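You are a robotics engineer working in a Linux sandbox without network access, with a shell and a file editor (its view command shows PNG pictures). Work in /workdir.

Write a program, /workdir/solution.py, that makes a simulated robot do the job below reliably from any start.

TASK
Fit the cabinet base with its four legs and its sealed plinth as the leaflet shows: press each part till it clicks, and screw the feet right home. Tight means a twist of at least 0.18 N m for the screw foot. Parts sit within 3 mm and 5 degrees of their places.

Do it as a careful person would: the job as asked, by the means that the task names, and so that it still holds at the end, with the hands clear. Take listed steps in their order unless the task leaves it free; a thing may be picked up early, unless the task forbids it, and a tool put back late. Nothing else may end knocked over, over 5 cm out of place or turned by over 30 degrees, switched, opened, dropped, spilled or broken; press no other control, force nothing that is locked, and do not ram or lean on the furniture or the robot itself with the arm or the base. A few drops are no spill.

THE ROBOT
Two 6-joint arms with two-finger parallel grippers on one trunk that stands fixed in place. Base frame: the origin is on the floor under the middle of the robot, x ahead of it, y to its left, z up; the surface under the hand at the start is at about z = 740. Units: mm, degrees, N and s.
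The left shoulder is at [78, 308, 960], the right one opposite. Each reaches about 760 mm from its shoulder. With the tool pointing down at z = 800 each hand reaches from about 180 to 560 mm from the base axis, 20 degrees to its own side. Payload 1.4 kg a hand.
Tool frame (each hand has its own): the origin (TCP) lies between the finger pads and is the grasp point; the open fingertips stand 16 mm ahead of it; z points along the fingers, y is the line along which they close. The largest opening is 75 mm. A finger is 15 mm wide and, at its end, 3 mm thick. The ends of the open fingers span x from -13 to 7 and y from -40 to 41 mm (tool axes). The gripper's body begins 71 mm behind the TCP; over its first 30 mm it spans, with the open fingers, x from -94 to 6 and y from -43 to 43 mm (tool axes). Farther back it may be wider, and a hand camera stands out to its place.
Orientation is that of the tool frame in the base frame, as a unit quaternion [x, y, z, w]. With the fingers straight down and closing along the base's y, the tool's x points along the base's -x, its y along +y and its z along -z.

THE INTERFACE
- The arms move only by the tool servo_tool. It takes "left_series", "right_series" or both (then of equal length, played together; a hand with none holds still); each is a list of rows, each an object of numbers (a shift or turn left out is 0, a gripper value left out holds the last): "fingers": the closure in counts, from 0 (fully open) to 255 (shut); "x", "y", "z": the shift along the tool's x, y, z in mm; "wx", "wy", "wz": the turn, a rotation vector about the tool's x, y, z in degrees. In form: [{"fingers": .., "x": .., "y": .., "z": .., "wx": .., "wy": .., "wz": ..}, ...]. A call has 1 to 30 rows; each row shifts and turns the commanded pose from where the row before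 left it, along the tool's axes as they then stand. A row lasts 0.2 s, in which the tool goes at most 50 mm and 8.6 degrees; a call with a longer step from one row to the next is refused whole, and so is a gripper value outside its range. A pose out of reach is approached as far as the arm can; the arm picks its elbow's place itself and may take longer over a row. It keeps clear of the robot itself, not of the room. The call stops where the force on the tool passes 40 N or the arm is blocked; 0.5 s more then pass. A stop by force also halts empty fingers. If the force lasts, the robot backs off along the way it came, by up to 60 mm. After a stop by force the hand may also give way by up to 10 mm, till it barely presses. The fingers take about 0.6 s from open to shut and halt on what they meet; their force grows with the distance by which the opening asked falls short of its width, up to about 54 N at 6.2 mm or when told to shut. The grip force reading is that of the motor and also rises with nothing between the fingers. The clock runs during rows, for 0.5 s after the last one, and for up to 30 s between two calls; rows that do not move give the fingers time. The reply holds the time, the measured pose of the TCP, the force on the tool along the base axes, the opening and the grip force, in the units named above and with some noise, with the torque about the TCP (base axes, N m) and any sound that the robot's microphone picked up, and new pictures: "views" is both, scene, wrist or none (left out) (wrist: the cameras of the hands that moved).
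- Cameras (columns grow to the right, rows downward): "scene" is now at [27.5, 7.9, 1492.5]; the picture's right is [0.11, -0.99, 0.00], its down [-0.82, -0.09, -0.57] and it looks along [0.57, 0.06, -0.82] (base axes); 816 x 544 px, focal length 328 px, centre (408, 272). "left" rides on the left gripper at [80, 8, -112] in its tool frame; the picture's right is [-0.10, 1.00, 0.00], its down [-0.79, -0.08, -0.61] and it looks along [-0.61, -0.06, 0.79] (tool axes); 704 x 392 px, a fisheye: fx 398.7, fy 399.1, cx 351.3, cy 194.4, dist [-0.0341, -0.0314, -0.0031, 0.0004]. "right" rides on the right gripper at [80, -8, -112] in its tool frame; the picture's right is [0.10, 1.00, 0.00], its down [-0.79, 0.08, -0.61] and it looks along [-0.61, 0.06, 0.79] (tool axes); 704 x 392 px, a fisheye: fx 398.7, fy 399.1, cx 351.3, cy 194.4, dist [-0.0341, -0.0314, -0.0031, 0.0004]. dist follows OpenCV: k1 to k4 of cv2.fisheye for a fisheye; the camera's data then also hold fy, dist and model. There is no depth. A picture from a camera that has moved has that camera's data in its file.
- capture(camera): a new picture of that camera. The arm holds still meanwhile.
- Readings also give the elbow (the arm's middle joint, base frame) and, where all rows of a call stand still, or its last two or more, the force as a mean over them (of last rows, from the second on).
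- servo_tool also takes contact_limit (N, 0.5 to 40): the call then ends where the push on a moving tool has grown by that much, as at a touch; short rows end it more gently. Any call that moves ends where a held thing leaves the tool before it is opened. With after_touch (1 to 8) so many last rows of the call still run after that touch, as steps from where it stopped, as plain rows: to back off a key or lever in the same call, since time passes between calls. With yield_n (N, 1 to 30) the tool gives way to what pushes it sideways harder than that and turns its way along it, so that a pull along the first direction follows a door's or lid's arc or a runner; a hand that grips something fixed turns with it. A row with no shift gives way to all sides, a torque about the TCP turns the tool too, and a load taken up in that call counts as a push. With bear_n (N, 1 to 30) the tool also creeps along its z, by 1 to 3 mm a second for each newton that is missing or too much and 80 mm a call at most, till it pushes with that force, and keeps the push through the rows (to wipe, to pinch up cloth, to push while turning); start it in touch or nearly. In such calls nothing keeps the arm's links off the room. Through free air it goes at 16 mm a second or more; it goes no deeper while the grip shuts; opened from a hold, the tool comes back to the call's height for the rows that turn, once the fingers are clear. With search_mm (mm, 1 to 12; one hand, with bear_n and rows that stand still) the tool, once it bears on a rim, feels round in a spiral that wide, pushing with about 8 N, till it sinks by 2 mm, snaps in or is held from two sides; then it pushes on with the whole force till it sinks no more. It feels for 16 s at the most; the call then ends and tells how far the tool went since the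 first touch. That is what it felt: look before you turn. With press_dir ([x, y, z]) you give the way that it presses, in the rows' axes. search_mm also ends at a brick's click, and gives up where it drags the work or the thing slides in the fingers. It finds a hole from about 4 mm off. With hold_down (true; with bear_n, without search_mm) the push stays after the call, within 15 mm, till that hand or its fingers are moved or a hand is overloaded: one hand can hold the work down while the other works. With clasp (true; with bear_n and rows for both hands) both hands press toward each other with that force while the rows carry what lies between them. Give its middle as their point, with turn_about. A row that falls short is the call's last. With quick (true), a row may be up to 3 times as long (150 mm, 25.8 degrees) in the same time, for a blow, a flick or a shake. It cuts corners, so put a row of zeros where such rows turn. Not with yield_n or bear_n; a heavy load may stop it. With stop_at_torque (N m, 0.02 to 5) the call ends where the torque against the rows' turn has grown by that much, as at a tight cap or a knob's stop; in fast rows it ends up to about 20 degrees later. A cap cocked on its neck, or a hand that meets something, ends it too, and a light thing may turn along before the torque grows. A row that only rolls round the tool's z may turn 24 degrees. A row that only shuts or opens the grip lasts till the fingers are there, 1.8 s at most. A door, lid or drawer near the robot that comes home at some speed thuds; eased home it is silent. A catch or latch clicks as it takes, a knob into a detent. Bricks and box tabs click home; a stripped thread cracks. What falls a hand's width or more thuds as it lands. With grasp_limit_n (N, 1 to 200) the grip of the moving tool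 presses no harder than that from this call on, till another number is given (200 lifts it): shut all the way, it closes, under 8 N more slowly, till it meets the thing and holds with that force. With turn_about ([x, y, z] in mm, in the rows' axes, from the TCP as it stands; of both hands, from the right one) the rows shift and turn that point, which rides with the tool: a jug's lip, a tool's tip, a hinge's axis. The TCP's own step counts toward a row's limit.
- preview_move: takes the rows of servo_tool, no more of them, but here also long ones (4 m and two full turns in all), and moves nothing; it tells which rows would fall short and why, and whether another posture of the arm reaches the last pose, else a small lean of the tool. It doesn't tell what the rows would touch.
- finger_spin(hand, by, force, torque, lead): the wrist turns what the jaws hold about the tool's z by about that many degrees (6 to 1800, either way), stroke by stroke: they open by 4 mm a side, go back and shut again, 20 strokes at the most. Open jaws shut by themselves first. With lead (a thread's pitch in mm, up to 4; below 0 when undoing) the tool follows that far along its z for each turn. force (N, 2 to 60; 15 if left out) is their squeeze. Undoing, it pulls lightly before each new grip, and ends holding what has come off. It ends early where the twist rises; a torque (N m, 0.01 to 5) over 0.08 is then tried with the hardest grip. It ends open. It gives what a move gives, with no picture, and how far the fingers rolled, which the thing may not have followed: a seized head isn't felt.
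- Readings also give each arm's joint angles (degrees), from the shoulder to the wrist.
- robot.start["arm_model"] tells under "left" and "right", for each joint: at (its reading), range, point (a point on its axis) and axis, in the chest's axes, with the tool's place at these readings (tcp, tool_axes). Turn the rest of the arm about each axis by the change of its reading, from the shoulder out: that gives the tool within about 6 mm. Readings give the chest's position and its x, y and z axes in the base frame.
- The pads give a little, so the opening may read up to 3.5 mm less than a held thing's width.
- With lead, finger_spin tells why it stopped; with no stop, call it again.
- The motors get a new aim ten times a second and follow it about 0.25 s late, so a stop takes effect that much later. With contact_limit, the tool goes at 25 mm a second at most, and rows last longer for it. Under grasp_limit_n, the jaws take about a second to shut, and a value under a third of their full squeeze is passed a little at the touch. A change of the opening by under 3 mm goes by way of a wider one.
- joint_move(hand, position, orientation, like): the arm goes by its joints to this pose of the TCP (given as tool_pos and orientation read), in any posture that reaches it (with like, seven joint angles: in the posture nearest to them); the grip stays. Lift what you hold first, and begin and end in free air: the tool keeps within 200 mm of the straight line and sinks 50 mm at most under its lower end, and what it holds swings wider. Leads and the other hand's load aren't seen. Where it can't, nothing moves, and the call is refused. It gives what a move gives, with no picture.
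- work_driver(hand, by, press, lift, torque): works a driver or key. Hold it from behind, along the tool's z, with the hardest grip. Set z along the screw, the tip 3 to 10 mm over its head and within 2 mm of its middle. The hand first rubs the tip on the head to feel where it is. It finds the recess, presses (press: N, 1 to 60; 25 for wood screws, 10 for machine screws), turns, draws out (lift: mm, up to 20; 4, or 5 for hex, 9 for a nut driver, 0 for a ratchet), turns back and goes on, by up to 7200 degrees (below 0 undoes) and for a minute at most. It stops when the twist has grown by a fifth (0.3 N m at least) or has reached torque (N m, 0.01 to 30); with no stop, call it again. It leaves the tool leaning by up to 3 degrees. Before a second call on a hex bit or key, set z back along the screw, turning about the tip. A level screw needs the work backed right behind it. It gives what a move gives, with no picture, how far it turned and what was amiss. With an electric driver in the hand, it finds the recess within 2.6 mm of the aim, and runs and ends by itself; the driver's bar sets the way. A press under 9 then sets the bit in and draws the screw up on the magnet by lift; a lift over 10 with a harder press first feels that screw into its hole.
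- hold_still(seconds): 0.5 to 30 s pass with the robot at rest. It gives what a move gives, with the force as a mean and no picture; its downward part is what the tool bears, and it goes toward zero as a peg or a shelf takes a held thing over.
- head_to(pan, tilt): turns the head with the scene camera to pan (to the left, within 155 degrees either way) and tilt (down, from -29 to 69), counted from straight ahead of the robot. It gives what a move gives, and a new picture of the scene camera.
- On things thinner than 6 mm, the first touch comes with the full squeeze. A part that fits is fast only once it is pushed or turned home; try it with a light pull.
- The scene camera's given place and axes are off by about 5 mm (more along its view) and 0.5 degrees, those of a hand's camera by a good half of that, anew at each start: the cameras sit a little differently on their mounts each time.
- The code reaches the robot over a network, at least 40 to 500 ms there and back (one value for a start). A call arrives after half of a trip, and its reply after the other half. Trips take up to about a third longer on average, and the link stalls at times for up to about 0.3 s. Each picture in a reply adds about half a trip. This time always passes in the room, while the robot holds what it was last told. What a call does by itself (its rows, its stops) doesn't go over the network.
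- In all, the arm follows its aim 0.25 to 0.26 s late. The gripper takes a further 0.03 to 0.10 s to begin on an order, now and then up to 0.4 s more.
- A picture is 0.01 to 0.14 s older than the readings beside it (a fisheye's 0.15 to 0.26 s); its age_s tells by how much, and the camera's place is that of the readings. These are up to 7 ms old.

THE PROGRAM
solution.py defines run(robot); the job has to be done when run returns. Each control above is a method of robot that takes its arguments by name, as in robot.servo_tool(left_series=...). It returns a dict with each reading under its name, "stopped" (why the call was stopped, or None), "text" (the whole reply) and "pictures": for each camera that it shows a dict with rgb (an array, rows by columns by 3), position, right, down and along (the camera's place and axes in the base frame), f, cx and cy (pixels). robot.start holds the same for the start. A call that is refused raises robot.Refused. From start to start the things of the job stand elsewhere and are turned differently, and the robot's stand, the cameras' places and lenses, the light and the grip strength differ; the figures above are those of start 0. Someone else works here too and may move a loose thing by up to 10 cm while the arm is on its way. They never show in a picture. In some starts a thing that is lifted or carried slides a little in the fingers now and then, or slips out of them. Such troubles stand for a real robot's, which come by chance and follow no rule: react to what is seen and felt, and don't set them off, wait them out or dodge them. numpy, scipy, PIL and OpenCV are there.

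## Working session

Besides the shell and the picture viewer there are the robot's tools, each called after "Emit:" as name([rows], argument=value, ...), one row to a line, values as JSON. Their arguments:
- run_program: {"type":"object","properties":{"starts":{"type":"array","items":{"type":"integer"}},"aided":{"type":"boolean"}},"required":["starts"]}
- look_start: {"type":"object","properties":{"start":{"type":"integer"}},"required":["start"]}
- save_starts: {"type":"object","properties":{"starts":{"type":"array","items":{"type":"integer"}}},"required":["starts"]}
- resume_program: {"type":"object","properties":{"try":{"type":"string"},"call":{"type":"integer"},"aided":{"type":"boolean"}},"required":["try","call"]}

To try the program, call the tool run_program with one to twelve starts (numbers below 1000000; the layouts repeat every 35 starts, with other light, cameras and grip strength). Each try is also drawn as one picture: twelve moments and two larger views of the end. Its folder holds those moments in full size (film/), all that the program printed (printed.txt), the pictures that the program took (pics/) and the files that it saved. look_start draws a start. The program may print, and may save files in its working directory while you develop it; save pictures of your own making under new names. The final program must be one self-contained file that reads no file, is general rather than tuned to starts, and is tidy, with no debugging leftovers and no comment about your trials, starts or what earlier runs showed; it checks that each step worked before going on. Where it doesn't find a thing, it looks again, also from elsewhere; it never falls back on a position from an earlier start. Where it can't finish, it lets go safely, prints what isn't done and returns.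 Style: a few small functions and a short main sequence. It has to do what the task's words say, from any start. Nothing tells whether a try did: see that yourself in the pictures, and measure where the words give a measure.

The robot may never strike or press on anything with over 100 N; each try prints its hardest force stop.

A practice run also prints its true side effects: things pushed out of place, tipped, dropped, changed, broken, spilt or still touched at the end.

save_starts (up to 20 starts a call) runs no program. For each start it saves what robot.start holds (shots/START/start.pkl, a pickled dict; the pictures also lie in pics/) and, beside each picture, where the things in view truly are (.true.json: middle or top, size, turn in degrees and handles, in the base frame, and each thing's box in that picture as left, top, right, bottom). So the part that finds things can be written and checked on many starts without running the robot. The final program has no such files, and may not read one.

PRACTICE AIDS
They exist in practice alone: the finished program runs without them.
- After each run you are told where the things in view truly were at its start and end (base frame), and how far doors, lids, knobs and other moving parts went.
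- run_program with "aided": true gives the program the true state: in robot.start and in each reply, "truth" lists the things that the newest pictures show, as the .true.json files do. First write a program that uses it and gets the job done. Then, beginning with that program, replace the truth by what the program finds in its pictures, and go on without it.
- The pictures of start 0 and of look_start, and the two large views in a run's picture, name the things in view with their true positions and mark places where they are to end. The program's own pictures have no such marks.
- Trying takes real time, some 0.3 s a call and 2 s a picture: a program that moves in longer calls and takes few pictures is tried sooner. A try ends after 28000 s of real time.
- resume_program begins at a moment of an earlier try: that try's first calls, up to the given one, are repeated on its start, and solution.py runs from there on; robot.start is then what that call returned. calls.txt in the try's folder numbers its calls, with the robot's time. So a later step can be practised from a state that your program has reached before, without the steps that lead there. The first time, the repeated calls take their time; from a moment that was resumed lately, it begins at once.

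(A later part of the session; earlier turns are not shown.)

View /tmp/m.png

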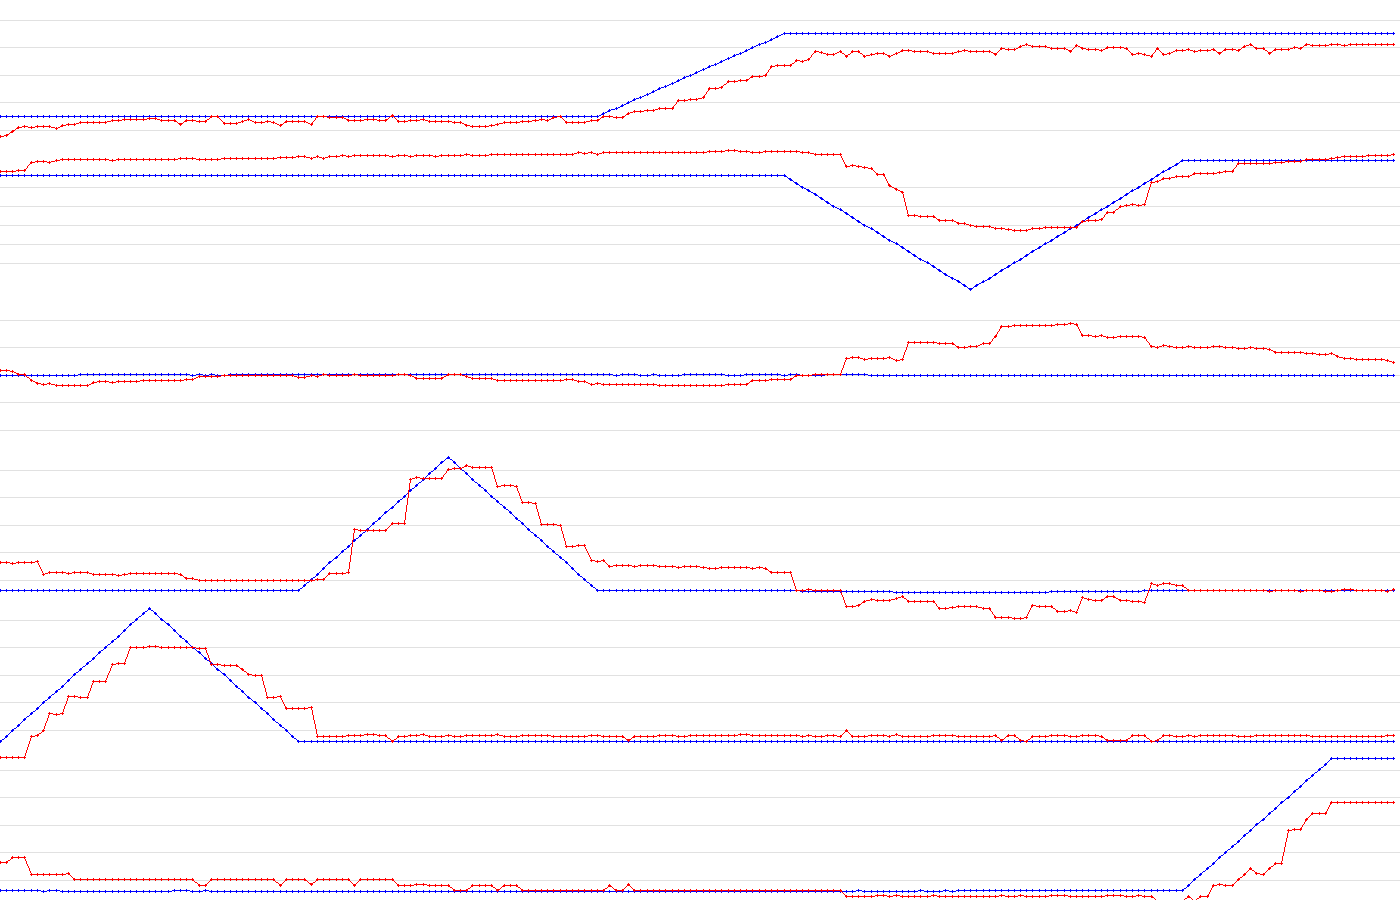

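```bash
cd /workdir && wc -l src/*.py dev/*.py && cat src/a_geometry.py src/b_shapes.py
```

```text
    89 src/a_geometry.py
   141 src/b_shapes.py
   179 src/c_views.py
   253 src/d_arm.py
   128 src/e_bench.py
   121 src/f_calibrate.py
   116 src/h_grasp.py
   118 src/i_insert.py
    80 src/j_screw.py
    38 dev/base0.py
    24 dev/base1.py
    18 dev/dims.py
    32 dev/kin.py
    48 dev/lib.py
    26 dev/m1.py
    10 dev/m2.py
    15 dev/m3.py
    30 dev/m4.py
     8 dev/m5.py
    10 dev/m6.py
    12 dev/mont.py
     8 dev/mr.py
    57 dev/rec.py
    23 dev/t1.py
    32 dev/t10.py
    19 dev/t11.py
    18 dev/t12.py
    19 dev/t13.py
    29 dev/t14.py
    35 dev/t15.py
    35 dev/t15b.py
    11 dev/t16.py
    17 dev/t17.py
     9 dev/t18.py
    20 dev/t19.py
    13 dev/t2.py
    25 dev/t20.py
     5 dev/t21.py
     6 dev/t22.py
    25 dev/t23.py
    19 dev/t24.py
    13 dev/t25.py
     3 dev/t26.py
    13 dev/t27.py
     7 dev/t28.py
     9 dev/t29.py
    29 dev/t3.py
    13 dev/t4.py
     8 dev/t5.py
    14 dev/t6.py
    14 dev/t7.py
    24 dev/t8.py
    31 dev/t9.py
     7 dev/truth.py
    92 dev/v0.py
    16 dev/x.py
  2214 total
"""Fits a cabinet base with four legs, two plinth clips, the plinth board and its sealing strip.

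Every thing is found by matching a simple solid model of it to the edges in a picture.  The base
panel doubles as the target on which the arms and cameras are calibrated.  Parts are pressed home
by loading the arm's soft joints.  Units are mm, degrees and N; a pose is a 4 x 4 matrix.
"""
from copy import copy
from dataclasses import dataclass
from itertools import product

import cv2
import numpy as np
from numpy.linalg import inv, norm, solve
from scipy.spatial.transform import Rotation

X, Y, Z = np.eye(3)
TABLE = 740.0


class Setback(Exception):
    """A step did not work out; it may be tried again."""


# ---------------------------------------------------------------- geometry

def unit(v):
    return v / (norm(v, axis=-1, keepdims=True) + 1e-12)


def pose(axes, origin):
    T = np.eye(4)
    T[:3, :3], T[:3, 3] = axes, origin
    return T


def shift(v):
    return pose(np.eye(3), v)


def turn(v):
    """The pose turned by a rotation vector."""
    return pose(cv2.Rodrigues(np.radians(np.asarray(v, float)))[0], 0)


def twist(v):
    """The pose for six numbers: a rotation vector, then a shift."""
    return shift(v[3:6]) @ turn(v[:3])


def untwist(T):
    return np.r_[Rotation.from_matrix(T[:3, :3]).as_rotvec(degrees=True), T[:3, 3]]


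def carry(T, points):
    return np.asarray(points) @ T[:3, :3].T + T[:3, 3]


def aligned(origin, z, y):
    """The pose with this z axis whose y axis is nearest to the given one."""
    x = unit(np.cross(y, z))
    return pose(np.c_[x, np.cross(unit(z), x), unit(z)], origin)


def level(T, height):
    """The upright pose at this height that is nearest to T."""
    return aligned([*T[:2, 3], height], Z, T[:3, 1])


def downward(yaw, pitch=0):
    """A tool that points down, its camera facing along yaw, pitched that way by some degrees."""
    return turn(Z * yaw) @ turn(Y * (180 - pitch))


def heading(v):
    return np.degrees(np.arctan2(v[1], v[0]))


def tilt(T):
    return np.degrees(np.arccos(np.clip(T[2, 2], -1, 1)))


def apart(A, B):
    return norm(A[:3, 3] - B[:3, 3])


def wrapped(angle):
    return (angle + 180) % 360 - 180


# ---------------------------------------------------------------- solid models
# An edge sample is a row of point, tangent, outward direction and polarity
# (+1: brighter outside, -1: darker outside, 0: either).

def line_edge(a, b, outward, step, polarity=0):
    a, b = np.array(a, float), np.array(b, float)
    n = max(1, round(norm(b - a) / step))
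    points = a + np.outer((np.arange(n) + 0.5) / n, b - a)
    return np.c_[points, np.tile(np.r_[unit(b - a), unit(np.array(outward)), polarity], (n, 1))]


def circle_edge(centre, radius, outward, upward, step, polarity=0):
    angles = np.linspace(0, 2 * np.pi, max(12, round(2 * np.pi * radius / step)), endpoint=False)
    radial = np.c_[np.cos(angles), np.sin(angles), 0 * angles]
    return np.c_[centre + radius * radial, np.cross(Z, radial),
                 unit(outward * radial + upward * Z), 0 * angles + polarity]


def polygon_edge(corners, step, polarity):
    corners = np.array(corners, float)
    return np.vstack([line_edge(a, b, (a + b) / 2 - corners.mean(0), step, polarity)
                      for a, b in zip(corners, np.roll(corners, 1, 0))])


def box_edges(box, step):
    limits = np.reshape(box, (3, 2))
    middle, half = limits.mean(1), np.diff(limits)[:, 0] / 2
    edges = []
    for out in map(np.array, product((-1, 0, 1), repeat=3)):
        if abs(out).sum() == 2:
            at, along = middle + half * out, half * (out == 0)
            edges.append(line_edge(at - along, at + along, out, step))
    return np.vstack(edges)


class Shape:
    """A solid of rings (r0, r1, z0, z1, bevel of the top rim) about z and boxes (x0, x1, y0, y1, z0, z1)."""

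    def __init__(self, name, rings=(), boxes=(), outline=1, step=3.0, rounding=0.0, marks=None, weight=0.3):
        self.name, self.rings, self.boxes = name, rings, boxes
        self.outline, self.step, self.marks, self.weight = outline, step, marks, weight
        pieces = [(box_edges(box, step), rounding) for box in boxes]
        for r0, r1, *ends, bevel in rings:
            pieces += [(circle_edge(z * Z, r, out, up, step), rounding + bevel * (out + up == 2))
                       for r, out in ((r0, -1), (r1, 1)) if r for z, up in zip(ends, (-1, 1))]
        rims = self.true_edges(np.vstack([np.c_[edge, [radius] * len(edge)] for edge, radius in pieces]))
        self.rims, self.points, self.rounding = rims[:, :10], rims[:, :3], rims[:, 10:]
        self.bottom, self.top = self.points[:, 2].min(), self.points[:, 2].max()
        self.radius = norm(self.points, axis=1).max()

    def true_edges(self, edges):
        """Drops the seams between pieces, and makes creases sharp and point into the open."""
        out, side = edges[:, 6:9], np.cross(edges[:, 3:6], edges[:, 6:9])
        ways = np.array([out, side, -side])
        free = self.distance(edges[:, :3] + 0.3 * ways) > 0
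        edges[:, 6:9] = (ways * free[..., None]).sum(0)
        edges[:, 10] *= free.all(0)
        return edges[free.sum(0) % 2 == 1]

    def distance(self, points):
        """Roughly how far the points lie outside the solid (below zero: inside)."""
        x, y, z = np.moveaxis(points, -1, 0)
        r, most = np.hypot(x, y), np.maximum.reduce
        parts = [most([(r0 or -99) - r, r - r1, z0 - z, z - z1]) for r0, r1, z0, z1, _ in self.rings]
        parts += [most([x0 - x, x - x1, y0 - y, y - y1, z0 - z, z - z1])
                  for x0, x1, y0, y1, z0, z1 in self.boxes]
        return np.minimum.reduce(parts)

    def blocks(self, starts, directions, reach=75.0, step=2.0):
        lengths = np.arange(1, reach, step, dtype=np.float32)[:, None, None]
        return self.distance(np.float32(starts) + lengths * np.float32(directions)).min(0) < 0

    def edges(self, eye):
        """The edge samples that can be seen from a point."""
        if self.marks is not None:
            return self.marks
        edges = [np.c_[self.rims, self.rounding]]
        for (_, r, z0, z1, bevel), side in product(self.rings, (-1, 1)):
            if norm(eye[:2]) > r + 1:
                angle = np.arctan2(eye[1], eye[0]) + side * np.arccos(r / norm(eye[:2]))
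                out = np.array([np.cos(angle), np.sin(angle), 0])
                flank = line_edge(r * out + z0 * Z, r * out + (z1 - bevel) * Z, out, self.step)
                edges.append(np.c_[flank, np.zeros(len(flank))])
        edges = np.vstack(edges)
        edges = edges[~self.blocks(edges[:, :3] + 0.4 * edges[:, 6:9], unit(eye - edges[:, :3]))]
        out, radius, sight = edges[:, 6:9], edges[:, 10:], unit(eye - edges[:, :3])
        normal = unit(np.cross(edges[:, 3:6], sight))
        share = (normal * out).sum(1, keepdims=True)
        normal, contour = normal * np.sign(share), abs(share[:, 0]) > 0.7
        edges[:, 9] = self.outline * (contour & ~self.blocks(edges[:, :3] + normal, -sight))
        edges[:, :3] += radius * (np.where(contour[:, None], normal, out) - 1.41 * out)
        apart_from_contours = (sight @ sight[contour].T).max(1, initial=0) < np.cos(0.011)
        return edges[contour | apart_from_contours & (radius[:, 0] < 1.1), :10]


def knurled(shape, lobes, depth):
    """Makes a shape's widest rims wavy."""
    radii = norm(shape.points[:, :2], axis=1)
    for edge in (shape.rims[k] for k in np.flatnonzero(radii > radii.max() - 0.1)):
        radial, phase = unit(edge[:3] * [1, 1, 0]), lobes * np.arctan2(edge[1], edge[0])
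        edge[:3] += depth * np.cos(phase) * radial
        edge[3:6] -= depth * lobes / radii.max() * np.sin(phase) * radial
    return shape


def rectangle(x, y0, y1):
    return [(-x, y0, 0), (x, y0, 0), (x, y1, 0), (-x, y1, 0)]


# The panel's frame lies on its top face, with y towards the blue (plinth) edge.
HOLES = [np.array([x, y, 0.0]) for y in (45, -100) for x in (-115, 115)]
PANEL = Shape("base panel", boxes=[(-160, 160, -140, 140, -18, 0)], marks=np.vstack(
    [polygon_edge(rectangle(160, -140, 140), 7, -1), polygon_edge(rectangle(150, 115, 133), 7, 1)]
    + [circle_edge(hole, 7.4, 1, 0, 3, 1) for hole in HOLES]))
SOCKET = Shape("leg socket", [(0, 7, -17.5, -6.5, 0), (0, 27.75, -6.5, -4.1, 0), (14.1, 19.4, -4.2, 16.5, 1.7)], step=2)
TUBE = Shape("leg tube", [(0, 13.75, -38.6, -21.2, 0), (0, 18.85, -21.3, -17.1, 0), (10.05, 15.87, -17.2, 38.3, 1.3)],
             outline=0, step=2)
FOOT = knurled(Shape("screw foot", [(0, 9, -19, 4.7, 0), (0, 25.5, 4.7, 19, 0)], step=2, rounding=1), 16, 0.5)
CLIP = Shape("plinth clip", [(16.2, 19.75, -8, 8, 0)],
             [(-14.1, 14.1, 17, 29.4, -8, 8), (-14.1, 14.1, 33.9, 37.2, -8, 8),
              (-14.1, -10.85, 14, 36, -8, 8), (10.85, 14.1, 14, 36, -8, 8)], outline=0, step=2.5, rounding=0.35)
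BOARD = Shape("plinth board", outline=0, weight=3, boxes=[(-160, 160, -8, 8, -46, 46)] + [
    (x - half, x + half, *rest) for x in (-115, 115) for half, *rest in
    [(13, -9.5, -8, 2, 34), (10, -15, -9, 2, 9), (10, -18, -15, -15, 9)]])
STRIP = Shape("sealing strip", outline=0, boxes=[(-162, 162, -10, 10, -8, 2.2), (-160, 160, -0.6, 0.6, 2, 7.4)])
TRAY = Shape("tray", boxes=[(-160, 160, -80, 80, -25, 0)], outline=0, step=10)
LEAFLET = Shape("leaflet", boxes=[(-215, 215, -3, 40, 0, 320)], step=40)
STAND = Shape("robot's stand", boxes=[(-200, 170, -405, 405, 780, 865)], step=40)


@dataclass(eq=False)
class Thing:
    shape: Shape
    T: np.ndarray
    fitted: bool = False

    @property
    def at(self):
        return self.T[:3, 3]
```

```bash
cd /workdir && cat src/c_views.py src/d_arm.py
```

```text
# ---------------------------------------------------------------- pictures and model fitting

def sample(image, pixels):
    flat = np.float32(pixels).reshape(-1, pixels.shape[-2], 2)
    values = cv2.remap(image, flat, None, cv2.INTER_LINEAR, borderMode=cv2.BORDER_REPLICATE)
    return values.reshape(pixels.shape[:-1] + image.shape[2:])


class View:
    """A picture with its lens, the camera's pose and a mask of the pixels that can be used."""

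    def __init__(self, picture):
        self.rgb = cv2.GaussianBlur(np.float32(picture["rgb"]), (0, 0), 0.7)
        self.focal = np.array([picture["f"], picture.get("fy", picture["f"])])
        self.centre = np.array([picture["cx"], picture["cy"]]) - 0.5
        self.lens = np.r_[picture["dist"][::-1], 1] if "dist" in picture else None
        self.T = aligned(picture["position"], np.array(picture["along"]), picture["down"])
        self.free = np.zeros(self.rgb.shape[:2], np.float32)
        self.free[3:-3, 3:-3] = 1
        self.gradients = {}

    def project(self, points):
        local = (np.asarray(points) - self.T[:3, 3]) @ self.T[:3, :3]
        across, depth = local[..., :2], local[..., 2:]
        if self.lens is None:
            return across / np.maximum(depth, 1) * self.focal + self.centre
        radius = norm(across, axis=-1, keepdims=True) + 1e-9
        angle = np.minimum(np.arctan2(radius, depth), 1.3)
        return across / radius * angle * np.polyval(self.lens, angle ** 2) * self.focal + self.centre

    def rays(self, pixels):
        flat = (np.asarray(pixels) - self.centre) / self.focal
        radius = norm(flat, axis=-1, keepdims=True) + 1e-9
        angle = np.arctan(radius)
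        for _ in range(0 if self.lens is None else 12):
            angle = radius / np.polyval(self.lens, angle ** 2)
        return np.concatenate([flat / radius * np.sin(angle), np.cos(angle)], -1) @ self.T[:3, :3].T

    def on_level(self, pixels, height):
        """Where the pixels' rays meet a level plane."""
        rays = self.rays(pixels)
        return self.T[:3, 3] + rays * (height - self.T[2, 3]) / np.minimum(rays[..., 2:], -0.01)

    def sees(self, points):
        return sample(self.free, self.project(points)) > 0.9

    def slopes(self, blur):
        """The direction of the brightness gradient; its length nears 1 on a distinct edge."""
        if blur not in self.gradients:
            grey = cv2.GaussianBlur(np.sqrt(self.rgb.mean(2) + 20), (0, 0), blur)
            change = np.dstack(np.gradient(grey)[::-1]) * (blur + 1)
            size = np.sqrt((change ** 2).sum(2) + 0.15 ** 2)
            self.gradients[blur] = np.float32(change * (self.free / size)[..., None])
        return self.gradients[blur]

    def hide(self, points, margin):
        """Masks out the hull of some points."""
        hull = cv2.convexHull(np.int32(self.project(points).round()))
        cv2.fillConvexPoly(self.free, hull, 0)
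        cv2.polylines(self.free, [hull], True, 0, 2 * margin)


def moved_edges(edges, T):
    """Edge samples carried by a pose, or by each of a stack of poses."""
    turned = [edges[:, k:k + 3] @ np.swapaxes(T[..., :3, :3], -1, -2) for k in (0, 3, 6)]
    return np.concatenate([turned[0] + T[..., None, :3, 3], *turned[1:], 0 * turned[0][..., :1] + edges[:, 9:]], -1)


def seen_edges(view, shape, T, screens=(), anywhere=False):
    """The shape's edge samples in the base frame, without those behind the screening things."""
    eye = view.T[:3, 3]
    edges = moved_edges(shape.edges(carry(inv(T), eye)), T)
    edges = edges[view.sees(edges[:, :3]) | anywhere]
    for thing in screens:
        sight = unit(eye - edges[:, :3]) @ thing.T[:3, :3]
        starts = carry(inv(thing.T), edges[:, :3])
        skip = np.maximum(2, -(starts * sight).sum(1, keepdims=True) - thing.shape.radius)
        edges = edges[~thing.shape.blocks(starts + skip * sight, sight, 2 * thing.shape.radius, 3)]
    return edges


def edge_pixels(view, edges):
    """The samples' pixels, with the edges' tangents and outward normals in the picture."""
    points = edges[..., :3]
    at = view.project(points)
    along = unit(view.project(points + 0.1 * edges[..., 3:6]) - at)
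    normal = along[..., ::-1] * [1, -1]
    normal[((view.project(points + 0.1 * edges[..., 6:9]) - at) * normal).sum(-1) < 0] *= -1
    return at, along, normal


def match_edges(view, edges, reach):
    """For each edge sample: its normal in the picture, the pixel of the likeliest edge along
    that normal, and how distinct that edge is (0 to 1)."""
    (at, along, normal), polarity = edge_pixels(view, edges), edges[:, 9:]
    steps = np.arange(-reach - 1.5, reach + 1.6, 0.5)
    line = at[:, None] + steps[:, None] * normal[:, None]
    colour = np.mean([sample(view.rgb, line + k * along[:, None]) for k in (-2.4, -0.8, 0.8, 2.4)], 0)
    change, steps = colour[:, 4:] - colour[:, :-4], steps[3:-3]
    size = norm(change, axis=2) / np.sqrt(colour[:, 2:-2].mean(2) + 20)
    before, here, after = size[:, :-2], size[:, 1:-1], size[:, 2:]
    peak = (here >= before) & (here > after) & (change[:, 1:-1].sum(2) * polarity >= 0)
    merit = peak * np.sqrt(here) * np.exp(-0.7 * (steps / reach) ** 2)
    pick = np.arange(len(at)), merit.argmax(1)
    bend = np.minimum(before[pick] - 2 * here[pick] + after[pick], -1e-6)
    found = at + normal * (steps[pick[1]] + np.clip((before - after)[pick] / bend / 4, -1, 1))[:, None]
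    distinct = peak[pick] * here[pick] ** 2 / (here[pick] ** 2 + 1)
    return normal, found, distinct * (sample(view.free, found) > 0.9)


def edge_slopes(view, edges, T):
    """How far (px) a twist of T moves each edge sample along its normal in the picture."""
    at, _, normal = edge_pixels(view, edges)
    moved = np.array([carry(T @ twist(step) @ inv(T), edges[:, :3]) for step in np.eye(6) * 0.01])
    return ((view.project(moved) - at) * normal).sum(2).T / 0.01


def edge_equations(view, edges, T, reach):
    """The misses (px) of the edge samples, their slopes and their weights."""
    normal, found, weight = match_edges(view, edges, reach)
    return ((view.project(edges[:, :3]) - found) * normal).sum(1), edge_slopes(view, edges, T), weight


@dataclass
class Fit:
    T: np.ndarray
    support: float           # the share of the model's edges that the pictures bear out
    information: np.ndarray  # the inverse covariance of a twist of T


def fit(views, shape, T, spread, reaches=(8, 5, 3, 2), screens=(), prior=None):
    """Fits a shape's pose to the pictures' edges.  The spread tells how far the pose may stray
    from the prior one (else from T): turns about, and shifts along, the outer axes."""
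    prior = T if prior is None else prior
    axes = np.kron(np.eye(2), prior[:3, :3].T) * spread
    stiffness = inv(axes @ axes.T + np.diag([0, 0, 50 * bool(shape.rings), 0, 0, 0]))
    for reach in reaches:
        sets = [(view, seen_edges(view, shape, T, screens)) for view in views]
        sets = [edge_equations(view, edges, T, reach) for view, edges in sets if len(edges) > 11]
        if not sets:
            return Fit(T, 0.0, stiffness)
        miss, slope, distinct = map(np.concatenate, zip(*sets))
        strayed, step = untwist(inv(prior) @ T), np.zeros(6)
        for scale in np.array([0.8, 0.5, 0.35, 0.3, 0.3]) * reach:
            weight = distinct / (1 + ((miss + slope @ step) / scale / 1.5) ** 2) ** 2 / (2 * scale) ** 2
            information = slope.T @ (slope * weight[:, None]) + stiffness
            step = -solve(information, slope.T @ (weight * miss) + stiffness @ strayed)
        T = T @ twist(step)
    return Fit(T, float(np.mean(distinct * np.exp(-((miss + slope @ step) / 1.3) ** 2))), information)


def best_fit(fits):
    return max(fits, key=lambda found: found.support)


def likeliest(view, shape, T, moves, blur, count=1, screens=()):
    """Tries small moves of a shape against a picture; gives the best scores with their poses."""
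    edges, moves = seen_edges(view, shape, T, screens, anywhere=True), np.array(moves)
    edges = edges[::1 + len(edges) // 150]
    at, along, normal = edge_pixels(view, moved_edges(edges, moves))
    slopes = sample(view.slopes(blur), at)
    across, askew = (slopes * normal).sum(2), (slopes * along).sum(2)
    score = (np.where(edges[:, 9], across * edges[:, 9], abs(across)) - abs(askew) / 2).sum(1) / (len(edges) + 1)
    return [(score[k], moves[k] @ T) for k in np.argsort(-score)[:count]]


def disc(radius, step):
    """A grid of points on a level disc."""
    steps = np.arange(-(radius // step), radius // step + 1) * step
    return np.array([(x, y, 0) for x, y in product(steps, steps) if np.hypot(x, y) <= radius + step / 2])


def slide(view, shape, T, radius, blur, screens=()):
    """Slides a shape across the picture by up to a radius (px); gives the best score and pose."""
    eye = aligned(view.T[:3, 3], T[:3, 3] - view.T[:3, 3], view.T[:3, 1])
    moves = eye @ np.array([turn(np.degrees(swing)) for swing in disc(radius, 1.5 * blur) / view.focal[0]]) @ inv(eye)
    return likeliest(view, shape, T, moves, blur, 1, screens)[0]


# ---------------------------------------------------------------- one arm

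JOINTS = [0, 1, 3, 4, 5, 6]                           # where the six joints are in the readings
UPRIGHT = np.array([0, 0, 90, 0, 90, 0])              # the readings from which angles count here
LINKS = np.array([(20, 0, 0), (0, 0, 264), (245, 0, 60), (74, 0, 0), (0, 0, 0)], float)
FLANGE = twist([0, 90, 0, 166.3, 0, -44])
STIFFNESS = np.radians([80, 80, 80, 11, 10, 10]) * 1000   # N mm a degree
SLACK = np.array([0.28, 0.7, 0.55, 0.42, 0.45, 0.42])     # lag from friction
BACKLASH = np.array([0.17, 0.05, 0, 0.02, 0.055, 0.065])
SAG = np.array([0, 0.18, 0, 0.5, 1.1, 0])                 # for each 100 mm of the hand's lever
FINGER = np.array([(16, -7, 2.5), (3, -16, 4.8), (-10, -25, 7), (-28, -40, 14),
                   (-50, -70, 23), (-62, -94, 24)])   # sections: z, x of the back edge, thickness
OPEN = 75.0
PINCH = np.array([0, 0, 9.0])    # the point of the tool that is laid on a gripped thing


def finger_corners(side, opening, sections):
    return np.array([(x, side * (opening / 2 + y), z) for z, back, thick in sections
                     for x in np.linspace(6, back, 2 + int(-back // 12)) for y in (0, thick)])


def hand_balls(opening):
    """Balls (x, y, z, radius) that stand for the hand, in its tool frame."""
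    fingers = np.vstack([finger_corners(side, opening, FINGER) for side in (-1, 1)])
    body = [(x, y, -82, 20) for x in (-12, -44, -76) for y in (-28, 0, 28)]
    return np.vstack([np.c_[fingers, np.zeros(len(fingers))], body,
                      [(-44, 0, -125, 34), (20, 0, -125, 14), (50, 0, -125, 14), (90, 0, -124, 27)]])


def rows_between(A, B):
    step = untwist(inv(A) @ B)
    count = int(max(norm(step[:3]) / 8.4, norm(step[3:]) / 48)) + 1
    marks = [twist(step * k / count) for k in range(count + 1)]
    return [dict(zip(("wx", "wy", "wz", "x", "y", "z"), untwist(inv(a) @ b).tolist()))
            for a, b in zip(marks, marks[1:])]


class Arm:
    """One arm: its calibrated kinematics, its camera, and moves that allow for joint friction."""

    def __init__(self, robot, side):
        self.robot, self.side = robot, side
        self.outward = 1 if side == "left" else -1
        self.base = np.array([60, 300 * self.outward, 960.0])
        self.signs = np.array([-self.outward, 1, 1, 1, self.outward, -self.outward])
        ranges = np.array(robot.start["arm_model"][side]["range"])[JOINTS]
        self.limits = np.sort((ranges.T - UPRIGHT) * self.signs, 0)
        self.errors = np.zeros((4, 6))  # the joints' offsets and sags, twists of the base and the camera
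        self.lean, self.play = np.zeros(6), np.zeros(6)   # taken-up friction and backlash
        self.held, self.grip = None, None                 # the thing in the hand, and its pose there
        self.clicks = 0
        self.read(robot.start)
        self.aim = self.q.copy()
        self.mount = inv(self.frames(self.q)[-1]) @ View(robot.start["pictures"][side]).T

    # kinematics

    def frames(self, q):
        T, frames = np.eye(4), []
        for link, axis, angle in zip([self.base, *LINKS], (Z, Y, Y, Y, Z, X), q):
            T = T @ pose(cv2.Rodrigues(axis * np.radians(angle))[0], link)
            frames.append(T)
        return np.array(frames + [T @ FLANGE])

    def jacobian(self, q, point=(0, 0, 0)):
        """How a point of the tool (mm) and the tool's turn follow each joint, per radian."""
        frames = self.frames(q)
        axes = frames[range(6), :3, [2, 1, 1, 1, 2, 0]]
        return np.c_[np.cross(axes, carry(frames[-1], point) - frames[:6, :3, 3]), axes].T

    def sag(self, angles):
        return -(SAG + self.errors[1]) * self.jacobian(angles, (-35, 0, -100))[2] / 100

    def true_frames(self, q):
        angles = q + self.errors[0]
        mounting = shift(self.base) @ twist(self.errors[2]) @ shift(-self.base)
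        return mounting @ self.frames(angles + self.sag(angles))

    def tool_at(self, q):
        return self.true_frames(q)[-1]

    def camera_at(self, q):
        return self.tool_at(q) @ twist(self.errors[3]) @ self.mount

    @property
    def tool(self):
        return self.tool_at(self.q + self.play)

    def joints_for(self, T, margin=0.0):
        """The joint angles for a tool pose, or None where it is out of reach."""
        flange = inv(shift(self.base) @ twist(self.errors[2])) @ T @ inv(FLANGE)
        wrist = flange[:3, 3]
        plane = turn(Z * heading(wrist))[:3, :3].T
        wrist, (ahead, across, _) = plane @ wrist, (plane @ flange[:3, :3]).T
        pitch, yaw = np.degrees([np.arctan2(-ahead[2], ahead[0]), np.arcsin(ahead[1] * 0.999999)])
        pitch = wrapped(pitch - 45) + 45
        across = (turn(Y * pitch) @ turn(Z * yaw))[:3, :3].T @ across
        span = wrist - LINKS[0] - turn(Y * pitch)[:3, :3] @ LINKS[3]
        upper, fore, length = norm(LINKS[1]), norm(LINKS[2]), norm(span)
        if not 100 < length < upper + fore - 1 - margin:
            return None
        rise = heading(span[::2])
        lift = np.degrees(np.arccos((upper ** 2 + length ** 2 - fore ** 2) / (2 * upper * length)))
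        droop = np.degrees(np.arccos((fore ** 2 + length ** 2 - upper ** 2) / (2 * fore * length)))
        shoulder, forearm = 90 - rise - lift, droop - rise + heading(LINKS[2, ::2])
        angles = np.array([-heading(plane[:, 0]), shoulder, forearm - shoulder, pitch - forearm,
                           yaw, heading(across[1:])])
        q = angles - self.errors[0] - self.sag(angles)
        return q if ((q > self.limits[0] + margin) & (q < self.limits[1] - margin)).all() else None

    def reach(self, T):
        q = self.joints_for(T)
        if q is None:
            raise Setback(f"out of the {self.side} arm's reach")
        return q

    def line(self, A, B, step=10.0, margin=0.0):
        """The joint angles along a straight move of the tool, or None."""
        way = untwist(inv(A) @ B)
        count = int(max(norm(way[3:]), 3 * norm(way[:3])) / step) + 1
        path = [self.joints_for(A @ twist(way * (k + 1) / count), margin) for k in range(count)]
        return None if any(q is None for q in path) else path

    def balls(self, q, opening):
        frames = self.true_frames(q)
        hand, (elbow, wrist, knuckle) = hand_balls(opening), frames[2:5, :3, 3]
        links = np.vstack([np.linspace(elbow, wrist, 5), knuckle, knuckle + 40 * frames[4, :3, 2]])
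        return np.vstack([np.c_[carry(frames[-1], hand[:, :3]), hand[:, 3]], np.c_[links, [42] * 7]])

    # talking to the robot

    def read(self, reply):
        q = (np.array(reply[self.side + "_joint angles"])[JOINTS] - UPRIGHT) * self.signs
        slope = np.radians(self.jacobian(q)[:3])
        miss = reply[self.side + "_tool_pos"] - self.frames(q)[-1, :3, 3]
        self.q = q + slope.T @ solve(slope @ slope.T + 12 * np.eye(3), miss)
        self.width = reply[self.side + "_grip_width"]
        self.force = np.array(reply.get(self.side + "_mean force", reply[self.side + "_force"]))
        self.clicks += any(sound in reply["text"] for sound in ("snap", "click"))

    def send(self, aims, opening=None, rest=1, **options):
        """Leads the command through these joint angles, one to a row."""
        poses = [self.frames(aim)[-1] for aim in [self.aim, *aims]]
        rows = [row for A, B in zip(poses, poses[1:]) for row in rows_between(A, B)]
        rows += [{"x": 0.0} for _ in range(rest)]
        if opening is not None:
            rows[0]["fingers"] = round(255 * (1 - min(opening, OPEN) / OPEN))
        for aim in aims:
            lean = self.lean + aim - self.aim
            self.aim, self.lean = aim, np.clip(lean, -SLACK, SLACK)
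            self.play = np.clip(self.play - (lean - self.lean), -BACKLASH, BACKLASH)
        for first in range(0, len(rows), 30):
            reply = self.robot.servo_tool(**{self.side + "_series": rows[first:first + 30]}, **options)
            self.read(reply)
            if reply["stopped"]:
                self.aim, self.lean = self.q.copy(), np.zeros(6)
                return reply["stopped"]
        return None

    def lead_for(self, q, point, force, torque=(0, 0, 0)):
        """How far the command has to lead for a point of the tool to exert a force and torque (N mm)."""
        return self.jacobian(q, point).T @ np.r_[force, torque] / STIFFNESS

    def burden(self, q):
        return self.lead_for(q, self.grip[:3, 3], self.held.shape.weight * Z) if self.held else np.zeros(6)

    def follow(self, path, opening=None, bias=0.0, **options):
        """Moves through these joint angles, each joint led by as much as friction holds it back."""
        aims, lean, last = [], self.lean, self.q + self.play
        for q in path:
            lean = np.clip(lean + SLACK * (q - last) / 0.1, -SLACK, SLACK)
            aims.append(q + bias + self.burden(q) + lean * (1 + BACKLASH / SLACK))
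            last = q
        stopped = self.send(aims, opening, **options)
        if stopped and "stop_at_torque" not in options:
            raise Setback(f"the {self.side} arm was {stopped}")
        return stopped

    def move(self, T, step=10.0, opening=None):
        """Moves the tool straight to a pose, by a step (mm) a row."""
        path = self.line(self.tool, T, step)
        if path is None:
            raise Setback(f"out of the {self.side} arm's reach")
        self.follow(path, opening)

    def nudge(self, wanted, tries):
        """Turns joints by what a function still asks for, learning how far each has to be led."""
        leads = self.aim - self.q - 0.6 * self.lean + 0.6 * np.outer([-1, 1], SLACK)
        for _ in range(tries):
            change = wanted()
            moved, ways = abs(change) > 0.07, (np.int32(change > 0), range(6))
            if not moved.any():
                return
            self.send([np.where(moved, self.q + change + leads[ways], self.aim)], rest=0)
            leads[ways] = np.where(moved, self.aim - self.q, leads[ways])

    def settle(self, T, within=1.2, tries=3):
        """Brings the fingertips to where the pose T has them.  The wrist makes up for what the
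        large joints, which stick more, have left."""
        goal, ease = self.reach(T), np.array([0.15, 0.25, 0.3, 1, 1, 0.3])

        def wanted():
            miss, change = carry(T, PINCH) - carry(self.tool, PINCH), goal - self.q - self.play
            if norm(miss[:2]) < within and abs(miss[2]) < 1.8 and abs(change).max() < 1.2:
                return np.zeros(6)
            slope, change = np.radians(self.jacobian(self.q, PINCH)[:3]), change * (abs(change) > 0.5)
            gain = (slope * ease ** 2).T
            return change + gain @ solve(slope @ gain + np.diag([0.3, 0.3, 2]), miss - slope @ change)

        self.nudge(wanted, tries)

    def dip(self, T, point, depth, twist_within):
        """Lowers a point of the tool through where the pose T has it, and on by a depth.  The
        wrist takes aim first and the shoulder then moves alone, so friction cannot bend the way."""
        def changes():
            miss = np.r_[carry(T, point) - carry(self.tool, point), np.radians(untwist(T @ inv(self.tool))[2])]
            return solve(np.radians(self.jacobian(self.q, point))[[0, 1, 2, 5]][:, [1, 3, 4, 5]], miss)

        def wanted():
            wrist = changes()[1:]
            print('      trim', changes().round(2).tolist())  #DBG
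            return np.r_[0, 0, 0, np.clip(wrist, -3, 3)] * (abs(wrist) > [0.09, 0.12, twist_within]).any()

        self.nudge(wanted, 8)
        self.sink(carry(self.tool, point)[2] - carry(T, point)[2] + depth, point)

    def sink(self, depth, point=PINCH):
        """Lowers (or raises) a point of the tool by the shoulder alone."""
        aim, change = self.aim.copy(), -depth / np.radians(self.jacobian(self.q, point)[2, 1])
        aim[1] = self.q[1] + self.burden(self.q)[1] + change + np.sign(change) * SLACK[1]
        self.send(list(np.linspace(self.aim, aim, 7)[1:]))

    def relax(self):
        self.send(list(np.linspace(self.aim, self.q, 3)[1:]))
        self.lean = np.zeros(6)

    def set_fingers(self, opening, **options):
        self.send([], opening, rest=2, **options)

    def look(self):
        view = View(self.robot.capture(camera=self.side)["pictures"][self.side])
        view.q = self.q + self.play
        return self.register(view, self.width)

    def register(self, view, opening, margin=3):
        """Gives a view its calibrated pose and masks the hand in it."""
        view.T, view.tool = self.camera_at(view.q), self.tool_at(view.q)
        for side, k in product((-1, 1), range(len(FINGER) - 1)):
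            view.hide(carry(view.tool, finger_corners(side, opening, FINGER[k:k + 2])), margin)
        view.hide(carry(view.tool, list(product((6, -94), (-62, 0, 62), (-61, -100)))), margin)
        return view
```

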